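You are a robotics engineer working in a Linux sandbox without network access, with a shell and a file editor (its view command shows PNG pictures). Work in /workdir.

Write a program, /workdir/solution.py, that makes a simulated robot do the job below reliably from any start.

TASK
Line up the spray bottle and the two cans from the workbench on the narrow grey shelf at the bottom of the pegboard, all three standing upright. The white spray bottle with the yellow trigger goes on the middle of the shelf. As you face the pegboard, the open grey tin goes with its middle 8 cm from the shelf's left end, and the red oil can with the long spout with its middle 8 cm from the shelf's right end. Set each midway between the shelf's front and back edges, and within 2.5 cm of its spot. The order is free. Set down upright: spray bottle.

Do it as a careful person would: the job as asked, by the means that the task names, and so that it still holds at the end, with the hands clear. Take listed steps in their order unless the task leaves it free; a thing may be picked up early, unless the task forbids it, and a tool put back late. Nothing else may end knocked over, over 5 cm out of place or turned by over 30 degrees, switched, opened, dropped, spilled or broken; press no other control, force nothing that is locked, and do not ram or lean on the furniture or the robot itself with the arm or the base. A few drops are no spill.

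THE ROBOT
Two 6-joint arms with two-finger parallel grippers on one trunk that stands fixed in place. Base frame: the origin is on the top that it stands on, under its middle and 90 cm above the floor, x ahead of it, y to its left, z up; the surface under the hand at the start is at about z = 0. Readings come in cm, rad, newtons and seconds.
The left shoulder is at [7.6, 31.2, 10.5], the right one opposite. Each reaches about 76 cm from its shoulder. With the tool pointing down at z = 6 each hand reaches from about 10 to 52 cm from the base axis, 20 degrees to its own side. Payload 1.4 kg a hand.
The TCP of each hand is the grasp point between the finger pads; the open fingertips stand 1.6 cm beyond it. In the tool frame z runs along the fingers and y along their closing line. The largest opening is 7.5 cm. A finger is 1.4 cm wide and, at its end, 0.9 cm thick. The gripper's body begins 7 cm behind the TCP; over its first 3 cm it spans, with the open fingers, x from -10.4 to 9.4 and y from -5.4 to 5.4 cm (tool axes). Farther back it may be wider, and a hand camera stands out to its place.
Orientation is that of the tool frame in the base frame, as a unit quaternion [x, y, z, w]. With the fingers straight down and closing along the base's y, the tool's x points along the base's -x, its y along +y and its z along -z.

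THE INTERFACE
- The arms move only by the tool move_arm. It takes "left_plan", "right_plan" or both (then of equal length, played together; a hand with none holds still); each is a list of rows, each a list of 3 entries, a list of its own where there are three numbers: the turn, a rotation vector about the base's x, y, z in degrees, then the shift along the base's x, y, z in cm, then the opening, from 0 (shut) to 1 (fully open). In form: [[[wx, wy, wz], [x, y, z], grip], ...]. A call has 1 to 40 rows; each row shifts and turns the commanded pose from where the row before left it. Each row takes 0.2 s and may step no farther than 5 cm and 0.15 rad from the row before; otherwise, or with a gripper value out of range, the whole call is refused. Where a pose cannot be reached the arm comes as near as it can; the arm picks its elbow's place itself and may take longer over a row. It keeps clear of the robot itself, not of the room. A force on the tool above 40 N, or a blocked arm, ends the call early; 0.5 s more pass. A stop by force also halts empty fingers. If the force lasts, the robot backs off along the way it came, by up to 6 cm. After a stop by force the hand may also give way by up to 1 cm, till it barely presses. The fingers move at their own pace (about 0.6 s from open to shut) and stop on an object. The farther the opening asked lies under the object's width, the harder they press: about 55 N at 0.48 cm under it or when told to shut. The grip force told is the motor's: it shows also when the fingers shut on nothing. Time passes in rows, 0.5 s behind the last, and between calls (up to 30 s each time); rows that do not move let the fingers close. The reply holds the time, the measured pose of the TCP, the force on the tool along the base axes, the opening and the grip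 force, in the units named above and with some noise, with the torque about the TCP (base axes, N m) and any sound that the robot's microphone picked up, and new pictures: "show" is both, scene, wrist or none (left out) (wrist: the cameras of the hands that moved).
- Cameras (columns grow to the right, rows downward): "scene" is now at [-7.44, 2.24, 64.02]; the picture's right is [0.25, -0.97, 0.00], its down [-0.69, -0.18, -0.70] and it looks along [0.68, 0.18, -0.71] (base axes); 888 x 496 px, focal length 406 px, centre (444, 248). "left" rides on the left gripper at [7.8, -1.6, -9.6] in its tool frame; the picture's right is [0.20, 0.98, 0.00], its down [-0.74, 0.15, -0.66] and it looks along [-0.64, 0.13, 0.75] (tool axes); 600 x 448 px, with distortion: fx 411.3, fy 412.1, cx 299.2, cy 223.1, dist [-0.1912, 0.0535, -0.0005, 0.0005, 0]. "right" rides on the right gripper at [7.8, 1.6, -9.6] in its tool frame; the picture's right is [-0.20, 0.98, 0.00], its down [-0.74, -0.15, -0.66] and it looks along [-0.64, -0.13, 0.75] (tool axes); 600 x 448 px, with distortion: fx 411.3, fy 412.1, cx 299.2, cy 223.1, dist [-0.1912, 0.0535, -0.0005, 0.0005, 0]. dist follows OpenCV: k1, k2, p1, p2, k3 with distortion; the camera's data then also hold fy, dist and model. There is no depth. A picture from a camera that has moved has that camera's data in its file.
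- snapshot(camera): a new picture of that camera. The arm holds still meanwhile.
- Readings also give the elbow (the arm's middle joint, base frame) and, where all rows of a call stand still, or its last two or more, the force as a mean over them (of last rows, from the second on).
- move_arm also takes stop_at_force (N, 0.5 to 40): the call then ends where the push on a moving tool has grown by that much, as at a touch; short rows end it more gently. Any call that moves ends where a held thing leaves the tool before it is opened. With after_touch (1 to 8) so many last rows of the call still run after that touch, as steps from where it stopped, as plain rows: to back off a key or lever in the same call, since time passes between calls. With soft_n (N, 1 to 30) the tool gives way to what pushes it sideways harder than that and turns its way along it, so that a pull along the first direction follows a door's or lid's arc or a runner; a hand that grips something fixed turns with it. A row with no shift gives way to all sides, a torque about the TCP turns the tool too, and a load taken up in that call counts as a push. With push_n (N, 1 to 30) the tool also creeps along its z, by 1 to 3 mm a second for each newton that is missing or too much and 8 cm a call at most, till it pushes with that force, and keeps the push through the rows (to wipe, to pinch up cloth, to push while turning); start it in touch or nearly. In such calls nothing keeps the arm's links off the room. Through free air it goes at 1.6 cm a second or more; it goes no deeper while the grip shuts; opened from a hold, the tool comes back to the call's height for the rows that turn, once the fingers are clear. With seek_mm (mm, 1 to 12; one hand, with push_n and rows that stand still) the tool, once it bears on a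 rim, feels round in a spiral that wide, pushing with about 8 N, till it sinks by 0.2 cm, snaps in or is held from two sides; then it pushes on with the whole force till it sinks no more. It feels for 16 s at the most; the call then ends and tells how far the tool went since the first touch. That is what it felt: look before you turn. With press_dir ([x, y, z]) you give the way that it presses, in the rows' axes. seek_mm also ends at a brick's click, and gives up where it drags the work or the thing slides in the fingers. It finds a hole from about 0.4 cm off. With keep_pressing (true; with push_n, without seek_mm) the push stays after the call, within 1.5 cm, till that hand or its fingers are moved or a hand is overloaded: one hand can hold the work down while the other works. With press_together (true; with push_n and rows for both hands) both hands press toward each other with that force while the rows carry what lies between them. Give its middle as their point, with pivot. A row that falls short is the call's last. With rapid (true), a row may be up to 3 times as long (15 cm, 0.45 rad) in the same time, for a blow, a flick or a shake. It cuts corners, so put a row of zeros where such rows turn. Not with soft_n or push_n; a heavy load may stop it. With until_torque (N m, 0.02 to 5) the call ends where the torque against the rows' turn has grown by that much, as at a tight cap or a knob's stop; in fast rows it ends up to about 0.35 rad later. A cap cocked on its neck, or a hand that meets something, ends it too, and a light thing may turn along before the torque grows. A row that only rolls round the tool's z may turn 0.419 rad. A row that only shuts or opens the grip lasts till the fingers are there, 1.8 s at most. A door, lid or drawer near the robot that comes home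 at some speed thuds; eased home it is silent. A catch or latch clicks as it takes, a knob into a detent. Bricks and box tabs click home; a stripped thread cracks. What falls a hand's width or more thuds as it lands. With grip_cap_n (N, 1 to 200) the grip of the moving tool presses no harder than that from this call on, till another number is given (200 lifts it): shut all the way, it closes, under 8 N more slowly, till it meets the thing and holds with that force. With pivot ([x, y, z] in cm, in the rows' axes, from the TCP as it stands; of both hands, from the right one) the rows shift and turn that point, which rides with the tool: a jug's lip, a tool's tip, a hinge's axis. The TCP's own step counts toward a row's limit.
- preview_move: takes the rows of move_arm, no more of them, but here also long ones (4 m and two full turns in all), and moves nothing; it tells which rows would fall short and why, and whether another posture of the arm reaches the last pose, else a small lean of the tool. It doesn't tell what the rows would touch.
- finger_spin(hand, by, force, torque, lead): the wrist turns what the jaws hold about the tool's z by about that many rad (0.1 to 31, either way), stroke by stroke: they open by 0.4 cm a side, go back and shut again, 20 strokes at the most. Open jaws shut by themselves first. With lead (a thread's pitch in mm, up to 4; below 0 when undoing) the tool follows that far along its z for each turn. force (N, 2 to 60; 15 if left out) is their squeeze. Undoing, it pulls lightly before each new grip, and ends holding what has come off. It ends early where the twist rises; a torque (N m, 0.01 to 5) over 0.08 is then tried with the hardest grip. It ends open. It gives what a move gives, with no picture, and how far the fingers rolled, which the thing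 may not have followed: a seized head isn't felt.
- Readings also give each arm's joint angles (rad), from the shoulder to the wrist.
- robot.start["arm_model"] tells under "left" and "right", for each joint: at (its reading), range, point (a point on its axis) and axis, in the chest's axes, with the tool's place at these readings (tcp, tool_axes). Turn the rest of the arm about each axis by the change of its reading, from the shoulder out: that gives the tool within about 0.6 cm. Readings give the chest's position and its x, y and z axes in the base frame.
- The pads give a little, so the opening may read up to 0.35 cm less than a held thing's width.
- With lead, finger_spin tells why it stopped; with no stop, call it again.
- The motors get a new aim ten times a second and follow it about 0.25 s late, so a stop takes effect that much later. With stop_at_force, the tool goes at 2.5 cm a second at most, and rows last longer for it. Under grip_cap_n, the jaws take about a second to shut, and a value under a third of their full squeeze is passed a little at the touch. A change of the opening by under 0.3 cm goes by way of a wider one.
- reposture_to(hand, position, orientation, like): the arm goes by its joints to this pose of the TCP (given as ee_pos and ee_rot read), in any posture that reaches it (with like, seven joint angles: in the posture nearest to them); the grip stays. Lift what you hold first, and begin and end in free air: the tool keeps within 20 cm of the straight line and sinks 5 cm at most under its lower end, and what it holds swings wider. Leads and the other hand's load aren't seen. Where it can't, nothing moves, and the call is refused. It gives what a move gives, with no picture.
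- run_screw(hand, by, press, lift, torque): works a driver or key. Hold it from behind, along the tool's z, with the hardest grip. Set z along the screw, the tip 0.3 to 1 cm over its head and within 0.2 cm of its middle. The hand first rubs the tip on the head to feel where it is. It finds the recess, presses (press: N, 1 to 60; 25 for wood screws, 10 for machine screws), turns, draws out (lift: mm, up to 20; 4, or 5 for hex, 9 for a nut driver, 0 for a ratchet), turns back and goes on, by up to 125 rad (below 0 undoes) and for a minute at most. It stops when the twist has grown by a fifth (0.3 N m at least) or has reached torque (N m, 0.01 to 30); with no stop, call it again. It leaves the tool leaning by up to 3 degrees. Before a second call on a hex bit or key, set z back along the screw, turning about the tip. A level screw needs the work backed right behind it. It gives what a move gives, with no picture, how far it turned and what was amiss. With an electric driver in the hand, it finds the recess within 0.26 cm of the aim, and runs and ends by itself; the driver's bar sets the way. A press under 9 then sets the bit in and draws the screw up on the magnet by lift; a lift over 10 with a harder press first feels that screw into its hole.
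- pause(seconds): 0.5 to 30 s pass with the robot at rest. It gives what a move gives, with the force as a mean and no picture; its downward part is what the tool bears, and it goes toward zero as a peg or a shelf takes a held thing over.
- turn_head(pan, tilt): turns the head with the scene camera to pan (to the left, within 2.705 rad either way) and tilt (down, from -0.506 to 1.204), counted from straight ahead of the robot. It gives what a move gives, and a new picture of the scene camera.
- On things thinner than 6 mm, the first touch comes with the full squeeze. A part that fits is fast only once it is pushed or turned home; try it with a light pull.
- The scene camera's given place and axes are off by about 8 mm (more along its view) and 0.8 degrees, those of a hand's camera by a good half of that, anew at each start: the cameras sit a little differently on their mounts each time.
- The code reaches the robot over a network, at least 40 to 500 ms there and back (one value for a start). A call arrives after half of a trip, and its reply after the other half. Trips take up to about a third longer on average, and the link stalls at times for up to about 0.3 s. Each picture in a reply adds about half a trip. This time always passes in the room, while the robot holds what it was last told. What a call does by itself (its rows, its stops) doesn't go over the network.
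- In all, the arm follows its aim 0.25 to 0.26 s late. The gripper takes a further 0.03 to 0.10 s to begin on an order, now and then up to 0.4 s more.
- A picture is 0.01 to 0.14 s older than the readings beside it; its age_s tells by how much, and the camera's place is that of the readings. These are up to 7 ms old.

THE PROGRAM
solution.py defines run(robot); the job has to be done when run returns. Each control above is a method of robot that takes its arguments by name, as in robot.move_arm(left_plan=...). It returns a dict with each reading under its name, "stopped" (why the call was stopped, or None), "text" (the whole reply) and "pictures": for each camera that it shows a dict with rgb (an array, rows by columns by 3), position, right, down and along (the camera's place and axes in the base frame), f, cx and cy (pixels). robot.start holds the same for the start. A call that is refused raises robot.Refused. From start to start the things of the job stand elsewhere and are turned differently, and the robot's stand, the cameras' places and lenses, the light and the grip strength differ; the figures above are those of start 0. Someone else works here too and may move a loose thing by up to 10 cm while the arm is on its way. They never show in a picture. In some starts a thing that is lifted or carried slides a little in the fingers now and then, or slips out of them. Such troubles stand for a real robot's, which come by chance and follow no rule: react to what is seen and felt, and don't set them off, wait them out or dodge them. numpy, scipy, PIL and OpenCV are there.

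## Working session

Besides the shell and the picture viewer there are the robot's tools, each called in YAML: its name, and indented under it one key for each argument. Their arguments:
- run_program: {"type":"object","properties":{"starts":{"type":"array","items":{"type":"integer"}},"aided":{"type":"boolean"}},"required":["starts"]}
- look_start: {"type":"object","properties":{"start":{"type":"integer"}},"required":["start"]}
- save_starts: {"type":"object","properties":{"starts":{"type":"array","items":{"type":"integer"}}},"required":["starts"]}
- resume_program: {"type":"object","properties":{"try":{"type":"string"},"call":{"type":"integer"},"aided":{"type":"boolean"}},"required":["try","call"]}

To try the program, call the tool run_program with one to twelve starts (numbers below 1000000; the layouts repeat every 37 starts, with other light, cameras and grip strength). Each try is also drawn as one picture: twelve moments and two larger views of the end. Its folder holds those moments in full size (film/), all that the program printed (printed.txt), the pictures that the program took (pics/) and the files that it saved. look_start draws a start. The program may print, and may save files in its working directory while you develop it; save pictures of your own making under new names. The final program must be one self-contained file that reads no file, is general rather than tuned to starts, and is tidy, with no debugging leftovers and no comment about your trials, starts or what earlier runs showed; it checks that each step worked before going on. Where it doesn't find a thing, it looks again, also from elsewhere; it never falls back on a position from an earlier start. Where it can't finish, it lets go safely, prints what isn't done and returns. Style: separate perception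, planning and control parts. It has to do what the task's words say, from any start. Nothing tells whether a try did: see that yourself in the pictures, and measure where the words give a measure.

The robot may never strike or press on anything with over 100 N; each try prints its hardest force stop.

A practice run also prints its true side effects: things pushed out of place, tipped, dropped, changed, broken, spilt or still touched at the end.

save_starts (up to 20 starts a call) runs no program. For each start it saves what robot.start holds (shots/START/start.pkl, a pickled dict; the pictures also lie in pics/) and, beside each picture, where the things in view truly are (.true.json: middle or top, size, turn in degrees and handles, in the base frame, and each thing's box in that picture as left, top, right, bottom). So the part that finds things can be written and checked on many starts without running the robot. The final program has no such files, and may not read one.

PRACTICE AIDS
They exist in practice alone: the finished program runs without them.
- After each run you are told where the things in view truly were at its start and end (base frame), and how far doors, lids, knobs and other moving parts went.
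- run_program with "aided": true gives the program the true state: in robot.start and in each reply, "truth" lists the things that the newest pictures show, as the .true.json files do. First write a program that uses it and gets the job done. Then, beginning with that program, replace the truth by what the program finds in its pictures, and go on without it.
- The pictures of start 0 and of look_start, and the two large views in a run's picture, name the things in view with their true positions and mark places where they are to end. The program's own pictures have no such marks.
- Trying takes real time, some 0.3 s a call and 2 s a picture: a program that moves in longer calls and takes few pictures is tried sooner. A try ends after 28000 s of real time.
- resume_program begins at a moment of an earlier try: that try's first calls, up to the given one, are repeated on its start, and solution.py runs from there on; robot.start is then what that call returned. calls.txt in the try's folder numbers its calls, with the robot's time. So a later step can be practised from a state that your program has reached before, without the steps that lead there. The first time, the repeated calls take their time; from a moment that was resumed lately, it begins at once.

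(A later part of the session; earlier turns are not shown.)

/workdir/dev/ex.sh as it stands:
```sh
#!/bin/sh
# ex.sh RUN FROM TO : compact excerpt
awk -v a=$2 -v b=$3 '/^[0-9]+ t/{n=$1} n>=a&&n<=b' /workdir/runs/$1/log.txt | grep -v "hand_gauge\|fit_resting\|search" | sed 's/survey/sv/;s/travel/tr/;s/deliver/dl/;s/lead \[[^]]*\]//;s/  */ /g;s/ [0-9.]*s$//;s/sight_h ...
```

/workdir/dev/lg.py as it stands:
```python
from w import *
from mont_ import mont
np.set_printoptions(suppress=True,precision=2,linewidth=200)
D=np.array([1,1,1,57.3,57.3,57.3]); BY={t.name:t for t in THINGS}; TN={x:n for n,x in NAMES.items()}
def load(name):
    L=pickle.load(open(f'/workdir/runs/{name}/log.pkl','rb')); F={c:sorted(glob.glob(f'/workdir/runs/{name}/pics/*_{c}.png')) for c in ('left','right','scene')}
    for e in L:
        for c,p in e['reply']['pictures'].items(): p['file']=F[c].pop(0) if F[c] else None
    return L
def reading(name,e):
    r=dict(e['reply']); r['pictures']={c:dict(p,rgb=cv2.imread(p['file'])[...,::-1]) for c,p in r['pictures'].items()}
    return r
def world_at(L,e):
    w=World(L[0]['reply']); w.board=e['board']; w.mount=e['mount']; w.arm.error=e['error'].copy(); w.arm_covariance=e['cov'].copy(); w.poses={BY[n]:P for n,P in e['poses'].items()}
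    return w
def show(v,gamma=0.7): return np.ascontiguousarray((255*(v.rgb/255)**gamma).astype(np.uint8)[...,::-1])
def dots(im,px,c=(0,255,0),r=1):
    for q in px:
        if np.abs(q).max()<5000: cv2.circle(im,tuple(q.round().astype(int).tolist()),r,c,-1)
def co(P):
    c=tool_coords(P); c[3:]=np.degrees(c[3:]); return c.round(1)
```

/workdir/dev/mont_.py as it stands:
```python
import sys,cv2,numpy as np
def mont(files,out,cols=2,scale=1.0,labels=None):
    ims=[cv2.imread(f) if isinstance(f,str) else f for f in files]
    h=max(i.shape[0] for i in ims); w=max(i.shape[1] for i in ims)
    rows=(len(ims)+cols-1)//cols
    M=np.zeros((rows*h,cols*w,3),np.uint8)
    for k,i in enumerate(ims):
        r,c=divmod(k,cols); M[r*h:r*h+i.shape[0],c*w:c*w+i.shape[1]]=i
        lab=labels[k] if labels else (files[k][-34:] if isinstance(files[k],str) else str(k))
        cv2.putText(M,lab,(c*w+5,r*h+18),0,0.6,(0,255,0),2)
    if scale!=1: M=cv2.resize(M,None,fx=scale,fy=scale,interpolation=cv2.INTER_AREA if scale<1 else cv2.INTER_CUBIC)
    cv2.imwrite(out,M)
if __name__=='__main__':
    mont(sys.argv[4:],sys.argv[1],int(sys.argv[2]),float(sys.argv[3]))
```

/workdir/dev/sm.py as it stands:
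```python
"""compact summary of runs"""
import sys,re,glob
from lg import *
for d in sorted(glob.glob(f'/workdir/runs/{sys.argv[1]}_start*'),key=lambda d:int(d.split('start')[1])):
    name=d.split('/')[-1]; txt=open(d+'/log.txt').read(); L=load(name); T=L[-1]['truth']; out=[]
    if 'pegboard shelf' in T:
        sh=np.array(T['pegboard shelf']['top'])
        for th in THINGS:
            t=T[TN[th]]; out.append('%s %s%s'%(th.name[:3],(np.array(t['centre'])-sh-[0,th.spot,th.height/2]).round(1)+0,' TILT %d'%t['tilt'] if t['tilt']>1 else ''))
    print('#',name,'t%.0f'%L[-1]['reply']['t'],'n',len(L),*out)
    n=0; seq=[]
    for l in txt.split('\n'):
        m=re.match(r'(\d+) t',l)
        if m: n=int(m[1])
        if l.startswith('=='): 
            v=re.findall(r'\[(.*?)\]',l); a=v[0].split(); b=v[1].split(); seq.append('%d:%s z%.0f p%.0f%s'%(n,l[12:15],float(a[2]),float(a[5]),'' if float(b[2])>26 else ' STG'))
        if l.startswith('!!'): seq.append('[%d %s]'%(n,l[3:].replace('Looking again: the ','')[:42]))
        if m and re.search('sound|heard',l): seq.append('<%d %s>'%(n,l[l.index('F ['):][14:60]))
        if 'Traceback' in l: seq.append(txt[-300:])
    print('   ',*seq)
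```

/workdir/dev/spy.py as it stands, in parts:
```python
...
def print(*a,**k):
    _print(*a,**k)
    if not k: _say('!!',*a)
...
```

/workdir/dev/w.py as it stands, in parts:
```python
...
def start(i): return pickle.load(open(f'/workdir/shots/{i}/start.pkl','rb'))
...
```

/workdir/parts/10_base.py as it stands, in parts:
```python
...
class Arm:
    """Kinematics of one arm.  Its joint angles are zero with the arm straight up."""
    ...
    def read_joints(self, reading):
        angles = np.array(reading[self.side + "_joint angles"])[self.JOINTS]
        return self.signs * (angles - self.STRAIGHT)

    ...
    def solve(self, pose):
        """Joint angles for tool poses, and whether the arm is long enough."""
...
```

run_program:
  starts: [130,132,133,134,135,136,137,138,139,140]
  aided: true

```text
start 130: the program ran to its end; ended at 471 s after 209 calls; force stops 0; side effects: none; picture: runs/028_start130/film.png
truly, at the start (base frame, cm): degreaser spray bottle middle [31.6, 20.1, 11.2], turned 0.0 degrees; pegboard shelf top [52.7, 22.0, 25.8], turned -90.0 degrees; nut tin middle [47.0, 26.9, 3.0], turned 98.0 degrees; oil can middle [46.4, 2.5, 9.4], turned 167.0 degrees; degreaser spray bottle trigger middle [28.5, 20.1, 18.0], turned to -0.0 degrees (shut 0.0, open 20.0); clogged sanding disc middle [30.0, -29.5, 0.1], turned -60.0 degrees; bench scale middle [47.3, -45.0, 0.9], turned -90.0 degrees; ink pad lid middle [36.6, -63.9, 0.2], turned to 180.0 degrees (shut 0.0, open 180.0); rubber stamp middle [26.8, -68.0, 3.9], turned -90.0 degrees; blue backing pad middle [47.3, -42.0, 55.0], turned 30.0 degrees; ink pad middle [36.6, -71.0, 0.7], turned 0.0 degrees
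truly, at the end (base frame, cm): degreaser spray bottle middle [52.1, 22.1, 37.0], turned -1.0 degrees; pegboard shelf top [52.7, 22.0, 25.8], turned -90.0 degrees; nut tin middle [52.7, 38.0, 28.8], turned 121.0 degrees; oil can middle [52.8, 6.2, 35.2], turned -154.0 degrees; clogged sanding disc middle [30.0, -29.5, 0.1], turned -60.0 degrees; bench scale middle [47.3, -45.0, 0.9], turned -90.0 degrees; bench scale tare button middle [38.7, -50.5, 1.9], slid to -0.0 (shut 0.0, open 0.2); degreaser spray bottle trigger middle [49.1, 22.1, 43.8], turned to -0.0 degrees (shut 0.0, open 20.0); masking tape middle [55.2, 53.8, 61.8], turned 79.0 degrees; blue backing pad middle [47.3, -42.0, 55.0], turned 30.0 degrees
truly, parts that move: degreaser spray bottle trigger turns from 0 (shut) to 20 (open) degrees: -0 at the start, -0 to -0 on the way, -0 at the end; ink pad lid turns from 0 (shut) to 180 (open) degrees: 180 at the start, 180 to 180 on the way, 180 at the end; bench scale tare button slides from 0 (shut) to 2 (open) mm: -0 at the start, -0 to -0 on the way, -0 at the end; socket switch turns from -7 (shut) to 7 (open) degrees: -7 at the start, -7 to -7 on the way, -7 at the end

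start 132: the program ran to its end; ended at 379 s after 163 calls; force stops 0; side effects: none; picture: runs/028_start132/film.png
truly, at the start (base frame, cm): degreaser spray bottle middle [45.8, 30.3, 11.2], turned 0.0 degrees; pegboard shelf top [52.7, 37.0, 25.8], turned -90.0 degrees; nut tin middle [32.5, 36.0, 3.0], turned 90.0 degrees; oil can middle [41.4, 18.4, 9.4], turned 88.0 degrees; bench scale tare button middle [38.7, -35.5, 1.9], slid to -0.0 (shut 0.0, open 0.2); bench scale middle [47.3, -30.0, 0.9], turned -90.0 degrees; socket switch middle [58.4, -35.5, 18.7], turned to -7.0 degrees (shut -7.0, open 7.0); clogged sanding disc middle [30.0, -14.5, 0.1], turned -60.0 degrees; ink pad lid middle [36.6, -48.9, 0.2], turned to 180.0 degrees (shut 0.0, open 180.0); ink pad middle [36.6, -56.0, 0.7], turned 0.0 degrees; degreaser spray bottle trigger middle [42.7, 30.3, 18.0], turned to -0.0 degrees (shut 0.0, open 20.0); blue backing pad middle [47.3, -27.0, 55.0], turned 30.0 degrees
truly, at the end (base frame, cm): degreaser spray bottle middle [51.9, 37.0, 37.0], turned 1.0 degrees; pegboard shelf top [52.7, 37.0, 25.8], turned -90.0 degrees; nut tin middle [52.7, 52.9, 28.8], turned 122.0 degrees; oil can middle [53.0, 21.1, 35.2], turned 127.0 degrees; bench scale tare button middle [38.7, -35.5, 1.9], slid to -0.0 (shut 0.0, open 0.2); bench scale middle [47.3, -30.0, 0.9], turned -90.0 degrees; socket switch middle [58.4, -35.5, 18.7], turned to -7.0 degrees (shut -7.0, open 7.0); clogged sanding disc middle [30.0, -14.5, 0.1], turned -60.0 degrees; ink pad lid middle [36.6, -48.9, 0.2], turned to 180.0 degrees (shut 0.0, open 180.0); ink pad middle [36.6, -56.0, 0.7], turned 0.0 degrees; degreaser spray bottle trigger middle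 [48.9, 37.0, 43.8], turned to -0.0 degrees (shut 0.0, open 20.0); blue backing pad middle [47.3, -27.0, 55.0], turned 30.0 degrees
truly, parts that move: bench scale tare button slides from 0 (shut) to 2 (open) mm: -0 at the start, -0 to -0 on the way, -0 at the end; socket switch turns from -7 (shut) to 7 (open) degrees: -7 at the start, -7 to -7 on the way, -7 at the end; ink pad lid turns from 0 (shut) to 180 (open) degrees: 180 at the start, 180 to 180 on the way, 180 at the end; degreaser spray bottle trigger turns from 0 (shut) to 20 (open) degrees: -0 at the start, -0 to -0 on the way, -0 at the end

start 133: the program ran to its end; ended at 387 s after 198 calls; force stops 0; side effects: none; picture: runs/028_start133/film.png
truly, at the start (base frame, cm): degreaser spray bottle middle [43.2, 14.3, 11.2], turned 0.0 degrees; pegboard shelf top [47.7, 27.0, 25.8], turned -90.0 degrees; nut tin middle [26.1, 29.4, 3.0], turned 7.0 degrees; oil can middle [36.5, -5.3, 9.4], turned 101.0 degrees; clogged sanding disc middle [25.0, -24.5, 0.1], turned -60.0 degrees; bench scale middle [42.3, -40.0, 0.9], turned -90.0 degrees; degreaser spray bottle trigger middle [40.1, 14.3, 18.0], turned to -0.0 degrees (shut 0.0, open 20.0)
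truly, at the end (base frame, cm): degreaser spray bottle middle [47.2, 27.1, 37.0], turned 1.0 degrees; pegboard shelf top [47.7, 27.0, 25.8], turned -90.0 degrees; nut tin middle [47.8, 43.0, 28.8], turned 62.0 degrees; oil can middle [47.2, 12.1, 35.2], turned 157.0 degrees; clogged sanding disc middle [25.0, -24.5, 0.1], turned -60.0 degrees; bench scale middle [42.3, -40.0, 0.9], turned -90.0 degrees; degreaser spray bottle trigger middle [44.1, 27.1, 43.8], turned to -0.0 degrees (shut 0.0, open 20.0); ink pad lid middle [31.6, -58.9, 0.2], turned to 180.0 degrees (shut 0.0, open 180.0); masking tape middle [50.2, 58.8, 61.8], turned 79.0 degrees
truly, parts that move: degreaser spray bottle trigger turns from 0 (shut) to 20 (open) degrees: -0 at the start, -0 to -0 on the way, -0 at the end; ink pad lid turns from 0 (shut) to 180 (open) degrees: 180 at the start, 180 to 180 on the way, 180 at the end; socket switch turns from -7 (shut) to 7 (open) degrees: -7 at the start, -7 to -7 on the way, -7 at the end; second socket switch turns from -7 (shut) to 7 (open) degrees: 7 at the start, 7 to 7 on the way, 7 at the end

start 134: the program ran to its end; ended at 313 s after 149 calls; force stops 0; side effects: none; picture: runs/028_start134/film.png
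truly, at the start (base frame, cm): degreaser spray bottle middle [44.0, 19.9, 11.2], turned 0.0 degrees; nut tin middle [36.8, 32.0, 3.0], turned 8.0 degrees; oil can middle [32.1, 15.1, 9.4], turned 105.0 degrees; bench scale tare button middle [38.7, -35.5, 1.9], slid to -0.0 (shut 0.0, open 0.2); bench scale middle [47.3, -30.0, 0.9], turned -90.0 degrees; degreaser spray bottle trigger middle [40.9, 19.9, 18.0], turned to -0.0 degrees (shut 0.0, open 20.0); clogged sanding disc middle [30.0, -14.5, 0.1], turned -60.0 degrees; ink pad lid middle [36.6, -48.9, 0.2], turned to 180.0 degrees (shut 0.0, open 180.0); ink pad middle [36.6, -56.0, 0.7], turned 0.0 degrees
truly, at the end (base frame, cm): degreaser spray bottle middle [51.9, 37.3, 37.0], turned 0.0 degrees; pegboard shelf top [52.7, 37.0, 25.8], turned -90.0 degrees; nut tin middle [52.3, 53.0, 28.8], turned 18.0 degrees; oil can middle [53.0, 21.2, 35.2], turned 137.0 degrees; bench scale tare button middle [38.7, -35.5, 1.9], slid to -0.0 (shut 0.0, open 0.2); bench scale middle [47.3, -30.0, 0.9], turned -90.0 degrees; clogged sanding disc middle [30.0, -14.5, 0.1], turned -60.0 degrees; ink pad lid middle [36.6, -48.9, 0.2], turned to 180.0 degrees (shut 0.0, open 180.0); degreaser spray bottle trigger middle [48.9, 37.3, 43.8], turned to -0.0 degrees (shut 0.0, open 20.0); ink pad middle [36.6, -56.0, 0.7], turned 0.0 degrees; blue backing pad middle [47.3, -27.0, 55.0], turned 30.0 degrees
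truly, parts that move: bench scale tare button slides from 0 (shut) to 2 (open) mm: -0 at the start, -0 to -0 on the way, -0 at the end; degreaser spray bottle trigger turns from 0 (shut) to 20 (open) degrees: -0 at the start, -0 to -0 on the way, -0 at the end; ink pad lid turns from 0 (shut) to 180 (open) degrees: 180 at the start, 180 to 180 on the way, 180 at the end

start 135: the program ran to its end; ended at 304 s after 138 calls; force stops 0; side effects: none; picture: runs/028_start135/film.png
truly, at the start (base frame, cm): degreaser spray bottle middle [38.4, 17.0, 11.2], turned 0.0 degrees; pegboard shelf top [52.7, 27.0, 25.8], turned -90.0 degrees; nut tin middle [38.9, 33.8, 3.0], turned -6.0 degrees; oil can middle [50.0, 11.0, 9.4], turned 9.0 degrees; degreaser spray bottle trigger middle [35.3, 17.0, 18.0], turned to -0.0 degrees (shut 0.0, open 20.0); bench scale middle [47.3, -40.0, 0.9], turned -90.0 degrees; clogged sanding disc middle [30.0, -24.5, 0.1], turned -60.0 degrees; bench scale tare button middle [38.7, -45.5, 1.9], slid to -0.0 (shut 0.0, open 0.2); ink pad lid middle [36.6, -58.9, 0.2], turned to 180.0 degrees (shut 0.0, open 180.0); rubber stamp middle [26.8, -63.0, 3.9], turned -90.0 degrees; ink pad middle [36.6, -66.0, 0.7], turned 0.0 degrees; blue backing pad middle [47.3, -37.0, 55.0], turned 30.0 degrees
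truly, at the end (base frame, cm): degreaser spray bottle middle [52.2, 26.9, 37.0], turned 0.0 degrees; pegboard shelf top [52.7, 27.0, 25.8], turned -90.0 degrees; nut tin middle [52.7, 42.8, 28.8], turned -6.0 degrees; oil can middle [53.0, 11.0, 35.2], turned 70.0 degrees; bench scale middle [47.3, -40.0, 0.9], turned -90.0 degrees; clogged sanding disc middle [30.0, -24.5, 0.1], turned -60.0 degrees; bench scale tare button middle [38.7, -45.5, 1.9], slid to -0.0 (shut 0.0, open 0.2); socket switch middle [58.4, -45.5, 18.7], turned to -7.0 degrees (shut -7.0, open 7.0); degreaser spray bottle trigger middle [49.1, 26.9, 43.8], turned to -0.0 degrees (shut 0.0, open 20.0); blue backing pad middle [47.3, -37.0, 55.0], turned 30.0 degrees; masking tape middle [55.2, 58.8, 61.8], turned 79.0 degrees
truly, parts that move: degreaser spray bottle trigger turns from 0 (shut) to 20 (open) degrees: -0 at the start, -0 to -0 on the way, -0 at the end; bench scale tare button slides from 0 (shut) to 2 (open) mm: -0 at the start, -0 to -0 on the way, -0 at the end; ink pad lid turns from 0 (shut) to 180 (open) degrees: 180 at the start, 180 to 180 on the way, 180 at the end; socket switch turns from -7 (shut) to 7 (open) degrees: -7 at the start, -7 to -7 on the way, -7 at the end

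start 136: the program ran to its end; ended at 358 s after 144 calls; force stops 0; side effects: none; picture: runs/028_start136/film.png
truly, at the start (base frame, cm): degreaser spray bottle middle [33.2, 17.8, 11.2], turned 0.0 degrees; pegboard shelf top [52.7, 27.0, 25.8], turned -90.0 degrees; nut tin middle [39.8, 30.0, 3.0], turned 97.0 degrees; oil can middle [47.3, 9.1, 9.4], turned -5.0 degrees; degreaser spray bottle trigger middle [30.1, 17.8, 18.0], turned to -0.0 degrees (shut 0.0, open 20.0); clogged sanding disc middle [30.0, -24.5, 0.1], turned -60.0 degrees; bench scale middle [47.3, -40.0, 0.9], turned -90.0 degrees; bench scale tare button middle [38.7, -45.5, 1.9], slid to -0.0 (shut 0.0, open 0.2); ink pad lid middle [36.6, -58.9, 0.2], turned to 180.0 degrees (shut 0.0, open 180.0); rubber stamp middle [26.8, -63.0, 3.9], turned -90.0 degrees; ink pad middle [36.6, -66.0, 0.7], turned 0.0 degrees; blue backing pad middle [47.3, -37.0, 55.0], turned 30.0 degrees
truly, at the end (base frame, cm): degreaser spray bottle middle [52.0, 27.0, 37.0], turned -9.0 degrees; pegboard shelf top [52.7, 27.0, 25.8], turned -90.0 degrees; nut tin middle [53.0, 43.0, 28.8], turned 124.0 degrees; oil can middle [52.9, 11.0, 35.2], turned 69.0 degrees; clogged sanding disc middle [30.0, -24.5, 0.1], turned -60.0 degrees; bench scale middle [47.3, -40.0, 0.9], turned -90.0 degrees; bench scale tare button middle [38.7, -45.5, 1.9], slid to -0.0 (shut 0.0, open 0.2); socket switch middle [58.4, -45.5, 18.7], turned to -7.0 degrees (shut -7.0, open 7.0); degreaser spray bottle trigger middle [49.0, 27.5, 43.8], turned to -0.0 degrees (shut 0.0, open 20.0); masking tape middle [55.2, 58.8, 61.8], turned 79.0 degrees; blue backing pad middle [47.3, -37.0, 55.0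], turned 30.0 degrees
truly, parts that move: degreaser spray bottle trigger turns from 0 (shut) to 20 (open) degrees: -0 at the start, -0 to -0 on the way, -0 at the end; bench scale tare button slides from 0 (shut) to 2 (open) mm: -0 at the start, -0 to -0 on the way, -0 at the end; ink pad lid turns from 0 (shut) to 180 (open) degrees: 180 at the start, 180 to 180 on the way, 180 at the end; socket switch turns from -7 (shut) to 7 (open) degrees: -7 at the start, -7 to -7 on the way, -7 at the end; second socket switch turns from -7 (shut) to 7 (open) degrees: 7 at the start, 7 to 7 on the way, 7 at the end

start 137: the program ran to its end; ended at 301 s after 142 calls; force stops 0; side effects: none; picture: runs/028_start137/film.png
truly, at the start (base frame, cm): degreaser spray bottle middle [41.5, 25.7, 11.2], turned 0.0 degrees; pegboard shelf top [47.7, 42.0, 25.8], turned -90.0 degrees; nut tin middle [38.1, 44.2, 3.0], turned 174.0 degrees; oil can middle [22.4, 16.8, 9.4], turned -75.0 degrees; bench scale middle [42.3, -25.0, 0.9], turned -90.0 degrees; bench scale tare button middle [33.7, -30.5, 1.9], slid to -0.0 (shut 0.0, open 0.2); socket switch middle [53.4, -30.5, 18.7], turned to -7.0 degrees (shut -7.0, open 7.0); second socket switch middle [53.4, -33.5, 18.7], turned to 7.0 degrees (shut -7.0, open 7.0); clogged sanding disc middle [25.0, -9.5, 0.1], turned -60.0 degrees; degreaser spray bottle trigger middle [38.4, 25.7, 18.0], turned to -0.0 degrees (shut 0.0, open 20.0); ink pad lid middle [31.6, -43.9, 0.2], turned to 180.0 degrees (shut 0.0, open 180.0); ink pad middle [31.6, -51.0, 0.7], turned 0.0 degrees; blue backing pad middle [42.3, -22.0, 55.0], turned 30.0 degrees
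truly, at the end (base frame, cm): degreaser spray bottle middle [47.0, 41.8, 37.0], turned 10.0 degrees; pegboard shelf top [47.7, 42.0, 25.8], turned -90.0 degrees; nut tin middle [47.5, 57.9, 28.8], turned 175.0 degrees; oil can middle [47.9, 26.0, 35.2], turned -46.0 degrees; bench scale middle [42.3, -25.0, 0.9], turned -90.0 degrees; bench scale tare button middle [33.7, -30.5, 1.9], slid to -0.0 (shut 0.0, open 0.2); socket switch middle [53.4, -30.5, 18.7], turned to -7.0 degrees (shut -7.0, open 7.0); second socket switch middle [53.4, -33.5, 18.7], turned to 7.0 degrees (shut -7.0, open 7.0); clogged sanding disc middle [25.0, -9.5, 0.1], turned -60.0 degrees; degreaser spray bottle trigger middle [44.0, 41.3, 43.8], turned to -0.0 degrees (shut 0.0, open 20.0); ink pad lid middle [31.6, -43.9, 0.2], turned to 180.0 degrees (shut 0.0, open 180.0); ink pad middle [31.6, -51.0, 0.7], turned 0.0 degrees; blue backing pad middle [42.3, -22.0, 55.0], turned 30.0 degrees; measuring jug middle [42.8, -64.0, 7.3], turned -120.0 degrees; spanner middle [50.8, 25.6, 57.2], turned 168.0 degrees
truly, parts that move: bench scale tare button slides from 0 (shut) to 2 (open) mm: -0 at the start, -0 to -0 on the way, -0 at the end; socket switch turns from -7 (shut) to 7 (open) degrees: -7 at the start, -7 to -7 on the way, -7 at the end; second socket switch turns from -7 (shut) to 7 (open) degrees: 7 at the start, 7 to 7 on the way, 7 at the end; degreaser spray bottle trigger turns from 0 (shut) to 20 (open) degrees: -0 at the start, -0 to -0 on the way, -0 at the end; ink pad lid turns from 0 (shut) to 180 (open) degrees: 180 at the start, 180 to 180 on the way, 180 at the end

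start 138: the program ran to its end; ended at 377 s after 153 calls; force stops 0; side effects: none; picture: runs/028_start138/film.png
truly, at the start (base frame, cm): degreaser spray bottle middle [36.2, 17.7, 11.2], turned 0.0 degrees; pegboard shelf top [47.7, 32.0, 25.8], turned -90.0 degrees; nut tin middle [36.8, 35.8, 3.0], turned -2.0 degrees; oil can middle [45.8, 0.7, 9.4], turned -107.0 degrees; bench scale middle [42.3, -35.0, 0.9], turned -90.0 degrees; clogged sanding disc middle [25.0, -19.5, 0.1], turned -60.0 degrees; degreaser spray bottle trigger middle [33.1, 17.7, 18.0], turned to -0.0 degrees (shut 0.0, open 20.0); bench scale tare button middle [33.7, -40.5, 1.9], slid to -0.0 (shut 0.0, open 0.2); blue backing pad middle [42.3, -32.0, 55.0], turned 30.0 degrees
truly, at the end (base frame, cm): degreaser spray bottle middle [47.3, 32.0, 37.0], turned 0.0 degrees; pegboard shelf top [47.7, 32.0, 25.8], turned -90.0 degrees; nut tin middle [47.9, 47.9, 28.8], turned -13.0 degrees; oil can middle [47.7, 16.1, 35.2], turned -68.0 degrees; bench scale middle [42.3, -35.0, 0.9], turned -90.0 degrees; clogged sanding disc middle [25.0, -19.5, 0.1], turned -60.0 degrees; bench scale tare button middle [33.7, -40.5, 1.9], slid to -0.0 (shut 0.0, open 0.2); socket switch middle [53.4, -40.5, 18.7], turned to -7.0 degrees (shut -7.0, open 7.0); degreaser spray bottle trigger middle [44.2, 32.0, 43.8], turned to -0.0 degrees (shut 0.0, open 20.0); masking tape middle [50.2, 63.8, 61.8], turned 79.0 degrees; blue backing pad middle [42.3, -32.0, 55.0], turned 30.0 degrees
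truly, parts that move: degreaser spray bottle trigger turns from 0 (shut) to 20 (open) degrees: -0 at the start, -0 to -0 on the way, -0 at the end; bench scale tare button slides from 0 (shut) to 2 (open) mm: -0 at the start, -0 to -0 on the way, -0 at the end; socket switch turns from -7 (shut) to 7 (open) degrees: -7 at the start, -7 to -7 on the way, -7 at the end

start 139: the program ran to its end; ended at 516 s after 219 calls; force stops 0; side effects: none; picture: runs/028_start139/film.png
truly, at the start (base frame, cm): degreaser spray bottle middle [19.7, 15.0, 11.2], turned 0.0 degrees; pegboard shelf top [47.7, 22.0, 25.8], turned -90.0 degrees; nut tin middle [26.1, 27.7, 3.0], turned 172.0 degrees; oil can middle [24.8, -7.1, 9.4], turned 15.0 degrees; clogged sanding disc middle [25.0, -29.5, 0.1], turned -60.0 degrees; bench scale middle [42.3, -45.0, 0.9], turned -90.0 degrees; bench scale tare button middle [33.7, -50.5, 1.9], slid to -0.0 (shut 0.0, open 0.2); degreaser spray bottle trigger middle [16.6, 15.0, 18.0], turned to -0.0 degrees (shut 0.0, open 20.0); blue backing pad middle [42.3, -42.0, 55.0], turned 30.0 degrees
truly, at the end (base frame, cm): degreaser spray bottle middle [47.2, 22.2, 37.0], turned -1.0 degrees; pegboard shelf top [47.7, 22.0, 25.8], turned -90.0 degrees; nut tin middle [47.8, 37.8, 28.8], turned -135.0 degrees; oil can middle [48.0, 6.0, 35.2], turned 65.0 degrees; clogged sanding disc middle [25.0, -29.5, 0.1], turned -60.0 degrees; bench scale middle [42.3, -45.0, 0.9], turned -90.0 degrees; bench scale tare button middle [33.7, -50.5, 1.9], slid to -0.0 (shut 0.0, open 0.2); degreaser spray bottle trigger middle [44.1, 22.2, 43.8], turned to -0.0 degrees (shut 0.0, open 20.0); masking tape middle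 [50.2, 53.8, 61.8], turned 79.0 degrees
truly, parts that move: bench scale tare button slides from 0 (shut) to 2 (open) mm: -0 at the start, -0 to -0 on the way, -0 at the end; degreaser spray bottle trigger turns from 0 (shut) to 20 (open) degrees: -0 at the start, -0 to -0 on the way, -0 at the end; socket switch turns from -7 (shut) to 7 (open) degrees: -7 at the start, -7 to -7 on the way, -7 at the end; second socket switch turns from -7 (shut) to 7 (open) degrees: 7 at the start, 7 to 7 on the way, 7 at the end; ink pad lid turns from 0 (shut) to 180 (open) degrees: 180 at the start, 180 to 180 on the way, 180 at the end
Looking again: a move ended early (stopped in row 11 (left hand): the held thing left the tool; the commanded pose is now the measured one).
Looking again: the grey tin is not in the fingers.

start 140: the program ran to its end; ended at 370 s after 150 calls; force stops 0; side effects: none; picture: runs/028_start140/film.png
truly, at the start (base frame, cm): degreaser spray bottle middle [48.5, 8.7, 11.2], turned 0.0 degrees; pegboard shelf top [52.7, 27.0, 25.8], turned -90.0 degrees; nut tin middle [41.3, 32.5, 3.0], turned 1.0 degrees; oil can middle [33.9, -8.0, 9.4], turned -83.0 degrees; clogged sanding disc middle [30.0, -24.5, 0.1], turned -60.0 degrees; bench scale middle [47.3, -40.0, 0.9], turned -90.0 degrees; bench scale tare button middle [38.7, -45.5, 1.9], slid to -0.0 (shut 0.0, open 0.2); socket switch middle [58.4, -45.5, 18.7], turned to -7.0 degrees (shut -7.0, open 7.0); degreaser spray bottle trigger middle [45.4, 8.7, 18.0], turned to -0.0 degrees (shut 0.0, open 20.0); second socket switch middle [58.4, -48.5, 18.7], turned to 7.0 degrees (shut -7.0, open 7.0)
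truly, at the end (base frame, cm): degreaser spray bottle middle [52.1, 27.0, 37.0], turned 0.0 degrees; pegboard shelf top [52.7, 27.0, 25.8], turned -90.0 degrees; nut tin middle [52.7, 42.8, 28.8], turned 12.0 degrees; oil can middle [52.8, 11.3, 35.2], turned -8.0 degrees; clogged sanding disc middle [30.0, -24.5, 0.1], turned -60.0 degrees; bench scale middle [47.3, -40.0, 0.9], turned -90.0 degrees; bench scale tare button middle [38.7, -45.5, 1.9], slid to -0.0 (shut 0.0, open 0.2); socket switch middle [58.4, -45.5, 18.7], turned to -7.0 degrees (shut -7.0, open 7.0); degreaser spray bottle trigger middle [49.1, 27.0, 43.8], turned to -0.0 degrees (shut 0.0, open 20.0); blue backing pad middle [47.3, -37.0, 55.0], turned 30.0 degrees; masking tape middle [55.2, 58.8, 61.8], turned 79.0 degrees
truly, parts that move: bench scale tare button slides from 0 (shut) to 2 (open) mm: -0 at the start, -0 to -0 on the way, -0 at the end; socket switch turns from -7 (shut) to 7 (open) degrees: -7 at the start, -7 to -7 on the way, -7 at the end; degreaser spray bottle trigger turns from 0 (shut) to 20 (open) degrees: -0 at the start, -0 to -0 on the way, -0 at the end; second socket switch turns from -7 (shut) to 7 (open) degrees: 7 at the start, 7 to 7 on the way, 7 at the end
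```

```bash
cd /workdir/dev && cp -r ../parts bak/parts_028 && OMP_NUM_THREADS=1 python sm.py 028
```

```text
# 028_start130 t471 n 210 gre [0. 0. 0.] spr [-0.6  0.1  0.1] oil [0.1 0.2 0.1]
    15:oil z10 p5 75:spr z20 p45 STG 111:spr z14 p-4 155:gre z5 p33
# 028_start132 t378 n 164 gre [ 0.  -0.1  0. ] spr [-0.8  0.   0.1] oil [0.3 0.1 0.1]
    7:spr z14 p-7 53:oil z10 p15 100:gre z5 p27
# 028_start133 t387 n 199 gre [0.1 0.  0. ] spr [-0.5  0.1  0.1] oil [-0.5  1.1  0.1]
    7:spr z14 p-7 57:gre z5 p36 108:oil z10 p10
# 028_start134 t313 n 150 gre [-0.4  0.   0. ] spr [-0.8  0.3  0.1] oil [0.3 0.2 0.1]
    7:oil z10 p15 52:spr z14 p-7 104:gre z5 p27
# 028_start135 t304 n 139 gre [ 0.  -0.2  0. ] spr [-0.5 -0.1  0.1] oil [0.3 0.  0.1]
    7:spr z14 p-4 49:gre z5 p33 92:oil z10 p10
# 028_start136 t358 n 145 gre [0.3 0.  0. ] spr [-0.7  0.   0.1] oil [0.2 0.  0.1]
    7:gre z5 p33 50:spr z14 p-0 96:oil z10 p10
# 028_start137 t300 n 143 gre [-0.2 -0.1  0. ] spr [-0.7 -0.2  0.1] oil [0.2 0.  0.1]
    7:spr z14 p-7 52:gre z5 p30 96:oil z10 p15
# 028_start138 t377 n 154 gre [ 0.2 -0.1  0. ] spr [-0.4  0.   0.1] oil [0.  0.1 0.1]
    7:spr z14 p-0 56:gre z5 p36 100:oil z10 p15
# 028_start139 t516 n 220 gre [ 0.1 -0.2  0. ] spr [-0.5  0.2  0.1] oil [0.3 0.  0.1]
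    7:gre z5 p33 <28 ] stopped in row 11 (left hand): the held thin> [28 Looking again: a move ended early (stopped] [29 grey tin is not in the fingers.] 35:gre z5 p36 78:oil z10 p10 127:spr z20 p45 STG 169:spr z14 p-7
# 028_start140 t369 n 151 gre [ 0.  -0.2  0. ] spr [-0.6  0.   0.1] oil [0.1 0.3 0.1]
    7:spr z14 p-7 55:gre z5 p33 100:oil z10 p15
```

View /workdir/runs/028_start130/film.png

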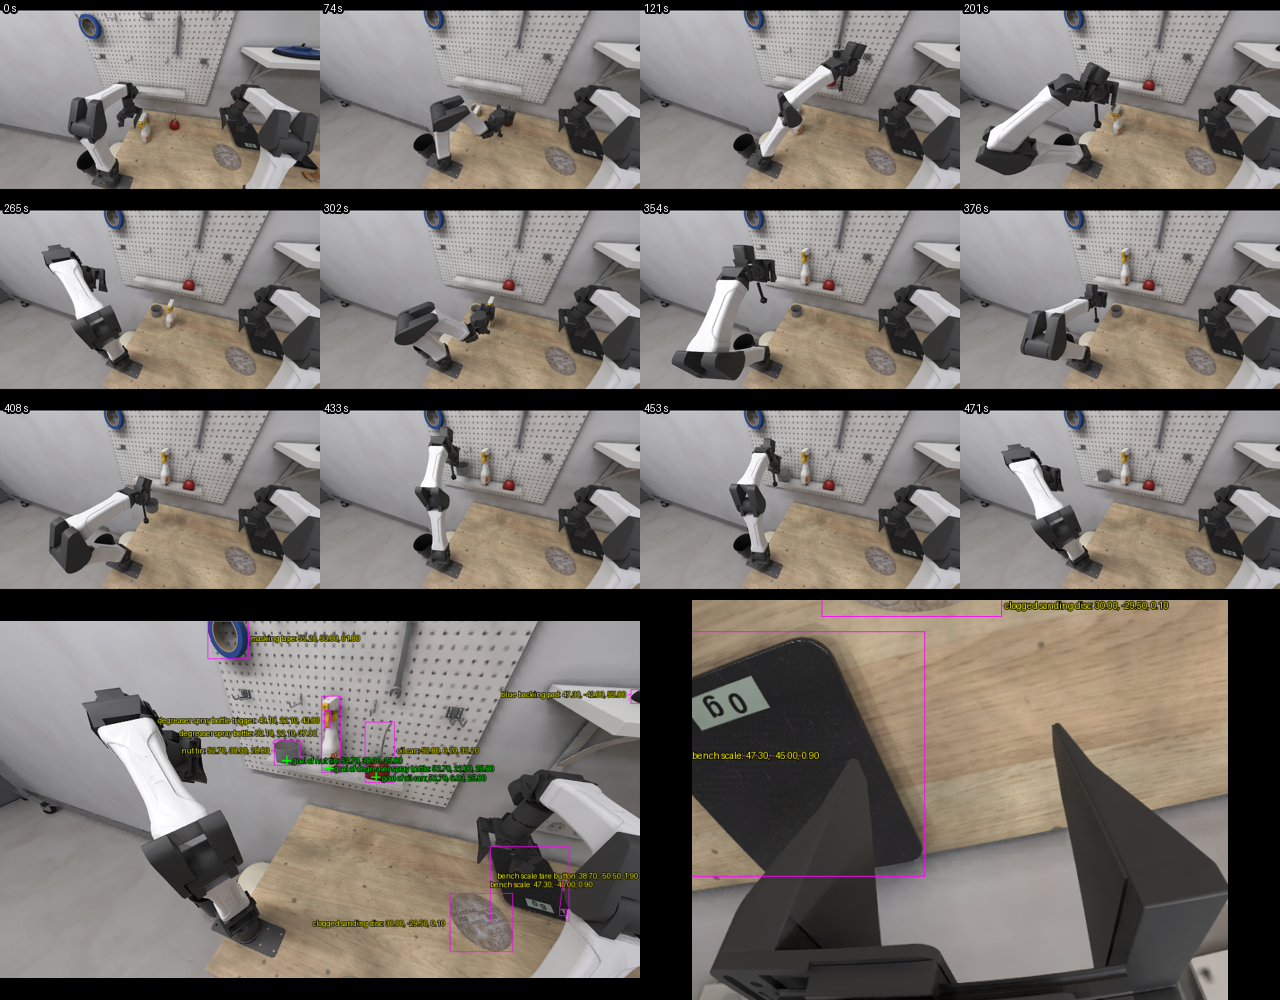

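```bash
cd /workdir/dev && ./ex.sh 028_start133 126 192
```

```text
126  sight oil q0.79 s0.36 err [ 0.03 0.33 -0.04] tilt 0.1/0 yaw -7 true [36.5, -5.3, 9.4]
127 t255 advance/pick rows 2 [ 37.5 -5.6 9.4 -25.8 0. 10. ] w 0.46 F [ 0. -1. -0.] 
128  H oil q0.86 s0.25 err [ 0.04 0.3 -0.1 ] tilt 0.1/0 yaw -7 true [36.5, -5.2, 9.5] ng1 grip [ 0. 0. -0.1 -0. 0. -0. ]
129 t259 advance/pick rows 8 [ 37.5 -5.6 11.5 -25.9 0.2 10.5] w 0.46 F [-2. 1. -3.] 
131  H oil q0.86 s0.25 err [-0.01 0.17 -0.01] tilt 0.2/0 yaw -7 true [36.5, -5.1, 11.7] ng1 grip [ 0. 0. -0.1 -0. 0. -0. ]
132 t266 advance/dl/tr rows 10 [ 36.4 -0.6 19.6 -13.3 0.3 10. ] w 0.46 F [-0. 3. -3.] 
133  H oil q0.85 s0.25 err [-0.12 0.03 -0.1 ] tilt 0.5/1 yaw -7 true [35.5, -0.1, 19.7] ng2 grip [ 0. 0. -0.1 -0. 0. -0. ]
134 t271 advance/dl/tr rows 10 [35.2 4.6 27. 1.5 0.2 10. ] w 0.46 F [ 0. 2. -3.] 
135  H oil q0.76 s0.13 err [-0.08 0.05 -0.11] tilt 0.1/0 yaw -7 true [34.3, 5.3, 27.2] ng2 grip [ 0. 0. -0.1 -0. 0. -0. ]
136 t276 advance/dl/tr rows 10 [35. 9.4 34.2 17. -0. 10.4] w 0.46 F [ 1. 3. -3.] 
137  H oil q0.71 s0.26 err [-0.06 0.06 -0.08] tilt 0.3/0 yaw -7 true [34.1, 9.9, 34.4] ng2 grip [ 0. 0. -0.1 -0. 0. -0. ]
138 t281 advance/dl/tr rows 9 [39.6 9.4 39.4 29.5 -5.3 9.8] w 0.46 F [ 3. 6. -5.] 
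140  H oil q0.87 s0.55 err [ 0.01 0. -0.1 ] tilt 1.5/1 yaw -7 true [38.3, 10.9, 38.8] ng2 grip [ 0. 0. -0.1 -0. 0. -0. ]
141 t290 advance/dl rows 21 [47.5 11.9 38.2 31.1 6.7 10. ] w 0.46 F [ 0. -1. -0.] 
145  H oil q0.84 s0.45 err [ 0.01 -0.01 -0.09] tilt 6.1/6 yaw -7 true [47.6, 11.3, 37.1] ng2 grip [ 0. 0. -0.1 -0. 0. -0. ]
146 t298 advance/dl rows 11 [48.6 10.4 37. 29.4 5.3 11.4] w 0.46 F [-2. 3. -4.] 
150  H oil q0.85 s0.45 err [-0.04 -0.07 -0.12] tilt 5.1/5 yaw -7 true [47.8, 11.2, 37.0] ng2 grip [ 0. 0. -0.1 -0. 0. -0. ]
151 t307 advance/dl rows 11 [48.7 10.4 36.9 29.5 4.9 11.2] w 0.46 F [ 0. 1. -2.] 
155  H oil q0.84 s0.45 err [-0.04 -0.02 -0.02] tilt 4.3/4 yaw -7 true [47.8, 11.2, 37.3] ng2 grip [ 0. 0. -0.1 -0. 0. -0. ]
156 t315 advance/dl rows 10 [48.6 10.4 36.9 29.6 5. 11.1] w 0.46 F [ 3. -4. 1.] 
160  H oil q0.84 s0.43 err [ 0.03 -0.01 -0.05] tilt 5.7/6 yaw -7 true [47.6, 11.3, 36.8] ng2 grip [ 0. 0. -0.1 -0. 0. -0. ]
161 t323 advance/dl rows 11 [48.5 10.6 35.5 29.9 5.6 11.2] w 0.46 F [ 1. -1. -1.] 
165  H oil q0.84 s0.48 err [-0.03 -0.03 -0.11] tilt 2.1/2 yaw -7 true [47.8, 11.1, 36.8] ng2 grip [ 0. 0. -0.1 -0. 0. -0. ]
166 t331 advance/dl rows 6 [48.7 10.4 36.8 29.9 1.9 10.1] w 0.46 F [-1. 2. -4.] 
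170  H oil q0.83 s0.38 err [ 0. -0.09 -0.13] tilt 4.2/4 yaw -7 true [47.8, 11.1, 36.1] ng2 grip [ 0. 0. -0.1 -0. 0. -0. ]
171 t339 advance/dl rows 8 [48.7 10.3 36. 29.5 4.1 10.7] w 0.46 F [-0. 0. -1.] 
175  H oil q0.82 s0.44 err [-0.02 -0.09 -0.12] tilt 2.8/3 yaw -7 true [47.8, 11.1, 36.6] ng2 grip [ 0. 0. -0.1 -0. 0. -0. ]
176 t346 advance/dl rows 6 [48.7 10.4 36.5 29.8 2.5 10.3] w 0.46 F [-3. 2. -4.] 
180  H oil q0.80 s0.36 err [-0.01 0. -0.04] tilt 4.2/4 yaw -7 true [47.8, 11.0, 35.9] ng2 grip [ 0. 0. -0.1 -0. 0. -0. ]
181 t354 advance/dl/touch_down rows 9 [48.8 10.5 35.1 31.6 1.2 8.9] w 0.46 F [ 1. -3. 7.] 
182 t358 advance/dl/touch_down rows 13 [48.2 11.4 35.1 31.1 1.8 8.8] w 0.46 F [-2. 1. -0.] 
183  H oil q0.81 s0.33 err [ 0.06 0. -0.09] tilt 1.8/1 yaw -6 true [47.2, 12.0, 35.3] ng2 grip [ 0. 0. -0.1 -0. 0. -0. ]
184 t361 advance/dl/release rows 2 [48. 11.5 34.8 30.8 3.9 9.2] w 3.16 F [-0. -1. 2.] 
185 t365 advance/sv/rise/back_out rows 16 [42.1 9.6 35.3 31.2 9.5 9.2] w 3.16 F [-1. 3. -3.] 
189 t370 advance/sv/tr rows 9 [38.1 19. 35.3 28.4 4. 17.5] w 3.16 F [ 1. -2. 3.] 
190 191 t376 advance/sv/tr rows 9 [33.6 29.6 35.8 28.2 -0.3 24.4] w 3.16 F [ 0. -2. 3.] 
```

```bash
cd /workdir/dev && cat > /tmp/v.py <<'E'
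from lg import *
L=load('028_start133'); arm=Arm(L[0]['reply'],'left')
print(np.degrees(arm.limits).round(0))
for e in L:
    if 136<=e['n']<=190 and e['rows']>1:
        q=np.degrees(arm.read_joints(e['reply'])); nx=L[e['n']+1]
        print(e['n'],e['rows'],q.round(1),'cmd-q',(np.degrees(arm.solve(nx['command'])[0])-q).round(1),'lead',np.degrees(e['lead']).round(1))
print(np.degrees(L[150]['error'][3:]))
E
OMP_NUM_THREADS=1 PYTHONPATH=.:$PYTHONPATH python /tmp/v.py
```

```text
[[-173.  -88.    2.  -88.  -88. -118.]
 [ 148.  118.  175.   88.   88.  118.]]
136 10 [-59.5  -5.   87.2  49.3 -73.8 -34. ] cmd-q [-0.2 -0.3 -0.1  0.2 -1.3 -0.7] lead [-0.  -0.3 -0.1 -0.1  0.   0. ]
138 9 [-53.4  19.6  42.1  83.6 -78.2 -53.4] cmd-q [-0.1  0.9 -1.5  1.2 -1.2 -1.2] lead [-0.  -0.3 -0.1 -0.1  0.   0. ]
139 3 [-53.2  17.4  46.6  82.9 -78.5 -50.5] cmd-q [-0.   0.1 -0.1  0.1  0.1 -0. ] lead [-0.1  0.7 -1.5  3.  -0.6 -1. ]
141 21 [-42.3  24.7  42.6  60.2 -72.4 -22. ] cmd-q [-0.2  4.3 -8.   2.2  0.9 -4.3] lead [-0.1  0.7 -1.5  3.  -0.6 -1. ]
142 3 [-42.4  26.6  42.   59.1 -71.3 -23. ] cmd-q [-0.2  4.7 -8.9  2.9  1.4 -5.4] lead [-0.2  3.  -3.   2.6  1.  -3. ]
143 3 [-42.3  27.3  41.1  60.  -70.4 -23.8] cmd-q [-0.3  4.  -8.   2.4  1.  -4.6] lead [-0.2  3.  -3.   3.   1.5 -3. ]
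144 3 [-42.4  27.3  40.7  60.2 -70.4 -23.8] cmd-q [-0.2  4.  -7.6  2.   0.9 -4.6] lead [-0.3  3.  -3.   2.8  1.3 -3. ]
146 11 [-42.5  27.9  39.8  60.7 -70.4 -24.6] cmd-q [-0.2  3.2 -6.   1.1  0.8 -4.5] lead [-0.3  3.  -3.   2.8  1.3 -3. ]
147 3 [-42.4  27.2  41.4  58.8 -70.4 -24.5] cmd-q [-0.3  3.8 -7.6  1.8  0.6 -4.5] lead [-0.2  3.  -3.   1.6  1.1 -3. ]
148 3 [-42.5  27.2  41.2  58.8 -70.4 -24.4] cmd-q [-0.2  3.8 -7.4  2.1  0.5 -4.6] lead [-0.3  3.  -3.   2.   1.  -3. ]
149 3 [-42.4  27.   41.8  58.9 -70.4 -24.4] cmd-q [-0.3  4.1 -8.   2.3  0.5 -4.6] lead [-0.2  3.  -3.   2.3  1.  -3. ]
151 11 [-42.4  26.9  41.9  58.9 -70.4 -24.4] cmd-q [-0.2  3.9 -7.7  2.1  0.4 -4.6] lead [-0.2  3.  -3.   2.3  1.  -3. ]
152 3 [-42.4  28.3  38.8  60.9 -70.7 -24.9] cmd-q [-0.3  2.5 -4.6  0.2  0.5 -4.1] lead [-0.2  3.  -3.   2.4  0.8 -3. ]
153 3 [-42.4  26.5  42.   57.1 -70.7 -24.2] cmd-q [-0.3  3.8 -7.8  2.3  0.5 -4.8] lead [-0.2  2.6 -3.   0.8  0.8 -3. ]
154 3 [-42.5  26.7  41.8  58.1 -70.7 -24.1] cmd-q [-0.2  4.1 -7.7  2.9  0.5 -4.9] lead [-0.2  3.  -3.   2.3  0.8 -3. ]
156 10 [-42.5  26.3  43.3  57.9 -70.7 -24.1] cmd-q [-0.2  4.6 -9.1  3.1  0.4 -4.9] lead [-0.2  3.  -3.   2.3  0.8 -3. ]
157 3 [-42.5  26.4  42.8  58.5 -70.7 -24.2] cmd-q [-0.2  4.4 -8.6  3.1  0.4 -4.9] lead [-0.2  3.  -3.   2.9  0.8 -3. ]
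158 3 [-42.6  26.4  42.7  58.7 -70.7 -24.2] cmd-q [-0.1  4.4 -8.4  3.   0.5 -4.9] lead [-0.2  3.  -3.   3.   0.9 -3. ]
159 3 [-42.5  26.5  42.9  58.7 -70.7 -24.2] cmd-q [-0.2  4.3 -8.7  3.   0.4 -4.9] lead [-0.2  3.  -3.   3.   0.8 -3. ]
161 11 [-42.4  23.7  50.4  53.9 -70.7 -24.2] cmd-q [-0.3  3.  -5.7  1.2  0.6 -4.7] lead [-0.2  3.  -3.   3.   0.8 -3. ]
162 3 [-42.6  24.3  49.2  53.9 -70.8 -24.3] cmd-q [-0.2  2.4 -4.4  0.   0.8 -4.6] lead [-0.3  3.  -3.   1.9  0.9 -3. ]
163 3 [-42.6  24.2  48.5  53.3 -70.7 -24.7] cmd-q [-0.1  2.  -3.7 -0.4  0.8 -4.2] lead [-0.3  2.5 -3.   0.8  1.  -3. ]
164 3 [-42.6  23.6  49.   52.4 -70.7 -24.8] cmd-q [-0.1  2.1 -4.2 -0.3  0.9 -4.1] lead [-0.2  2.  -3.  -0.   1.1 -3. ]
166 6 [-42.6  23.7  48.8  52.4 -70.7 -24.7] cmd-q [-0.1  2.  -4.  -0.3  0.9 -4.2] lead [-0.2  2.  -3.  -0.   1.1 -3. ]
167 3 [-42.5  22.8  50.8  51.1 -70.5 -24.3] cmd-q [-0.3  3.1 -6.   1.3  0.8 -4.6] lead [-0.2  2.2 -3.   0.3  1.2 -3. ]
168 3 [-42.5  23.7  50.6  52.1 -70.6 -23.9] cmd-q [-0.3  3.  -5.8  1.5  0.8 -5. ] lead [-0.3  2.9 -3.   1.5  1.1 -3. ]
169 3 [-42.7  24.   49.6  52.8 -70.6 -24.1] cmd-q [-0.2  2.5 -4.8  0.8  0.9 -4.7] lead [-0.3  2.8 -3.   1.5  1.2 -3. ]
171 8 [-42.7  24.   49.6  52.8 -70.6 -24.1] cmd-q [-0.2  2.5 -4.7  0.7  0.9 -4.8] lead [-0.3  2.8 -3.   1.5  1.2 -3. ]
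172 3 [-42.7  24.   49.1  53.4 -70.6 -24.3] cmd-q [-0.1  2.3 -4.2 -0.   0.8 -4.6] lead [-0.3  2.7 -3.   1.4  1.1 -3. ]
173 3 [-42.6  23.7  49.4  52.5 -70.6 -24.4] cmd-q [-0.1  2.3 -4.5 -0.2  0.9 -4.5] lead [-0.2  2.3 -3.   0.3  1.2 -3. ]
174 3 [-42.6  23.7  49.2  52.5 -70.6 -24.5] cmd-q [-0.1  2.3 -4.3 -0.1  0.9 -4.4] lead [-0.2  2.3 -3.   0.4  1.2 -3. ]
176 6 [-42.5  23.4  49.9  51.9 -70.6 -24.5] cmd-q [-0.1  2.8 -5.2  0.7  0.9 -4.5] lead [-0.2  2.3 -3.   0.4  1.2 -3. ]
177 3 [-42.5  23.3  50.1  51.7 -70.6 -24.4] cmd-q [-0.1  3.  -5.4  1.2  0.9 -4.6] lead [-0.2  2.5 -3.   0.7  1.2 -3. ]
178 3 [-42.4  23.5  50.2  51.7 -70.6 -24.4] cmd-q [-0.2  2.9 -5.5  1.4  1.  -4.6] lead [-0.1  2.6 -3.   0.9  1.3 -3. ]
179 3 [-42.6  24.1  49.5  53.3 -70.6 -24.6] cmd-q [-0.   2.5 -4.8  0.5  0.9 -4.5] lead [-0.2  2.9 -3.   1.6  1.2 -3. ]
181 9 [-42.5  20.7  58.6  44.3 -72.7 -24.7] cmd-q [-0.1  2.5 -3.5  2.5  3.  -4.3] lead [-0.2  2.9 -3.   1.6  1.2 -3. ]
182 13 [-42.2  17.5  63.4  41.6 -72.1 -22.9] cmd-q [-0.2  2.4 -4.   3.1  1.5 -3.1] lead [0. 0. 0. 0. 0. 0.]
184 2 [-42.3  17.4  63.9  42.8 -72.1 -21.7] cmd-q [-0.2  2.5 -4.4  1.9  1.5 -4.3] lead [0. 0. 0. 0. 0. 0.]
185 16 [-50.7  21.8  50.7  75.6 -79.8 -41. ] cmd-q [-0.1  1.2 -2.1 -3.2  0.9 -1.3] lead [0. 0. 0. 0. 0. 0.]
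186 3 [-50.8  23.5  47.3  75.4 -79.7 -43.1] cmd-q [-0.1  0.3 -0.3 -5.6  1.5 -0.3] lead [-0.1  0.9 -1.6 -2.6  0.7 -1.1]
187 3 [-50.7  22.1  50.6  72.  -79.1 -41. ] cmd-q [-0.1  1.2 -2.3 -2.6  1.5 -1.7] lead [-0.1  0.3 -0.3 -3.   1.3 -0.4]
188 3 [-50.7  22.9  48.7  72.8 -78.7 -41.9] cmd-q [-0.2  1.2 -2.3 -2.7  1.3 -2.1] lead [-0.1  1.2 -2.2 -2.3  1.5 -1.7]
189 9 [-41.8  -3.7  77.1  65.9 -65.8 -35.2] cmd-q [-0.2  1.5 -1.4 -0.3  1.3 -1.2] lead [-0.1  1.2 -2.2 -2.3  1.5 -1.7]
[ 0.26 -0.04 -0.09 -4.19  0.93 -2.29]
```

```bash
cd /workdir && cat > solution.py <<'E'
def run(robot):
    print(robot.start['text'][:900])
    for k in range(2):
        r=robot.move_arm(left_plan=[[[0,0,0],[0,0,0],0.0]]*3); print(r['text'][:330])
E
grep -n "reach" dev/*.py | head
```

```text
dev/m1.py:32:    for it,reach in enumerate((5,4,3,2.5,2.5)):
dev/m1.py:37:            sh=outline(parts,P,g.view,200); found,trust=g.matches(sh,P,reach); px=g.view.project(apply(P,sh.points)); res=((found-px)*sh.normals).sum(-1)
dev/m1.py:46:            wt=.25*trust/(1+(res/(.5*reach))**2); A=Jx.T*wt@Jx+np.diag(1/sig**2); B=Jx.T*wt@Jp; c=Jx.T*wt@res-X[k]/sig**2
dev/t9.py:5:# max pitch reachable at radius r, height z (radial heading)
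```

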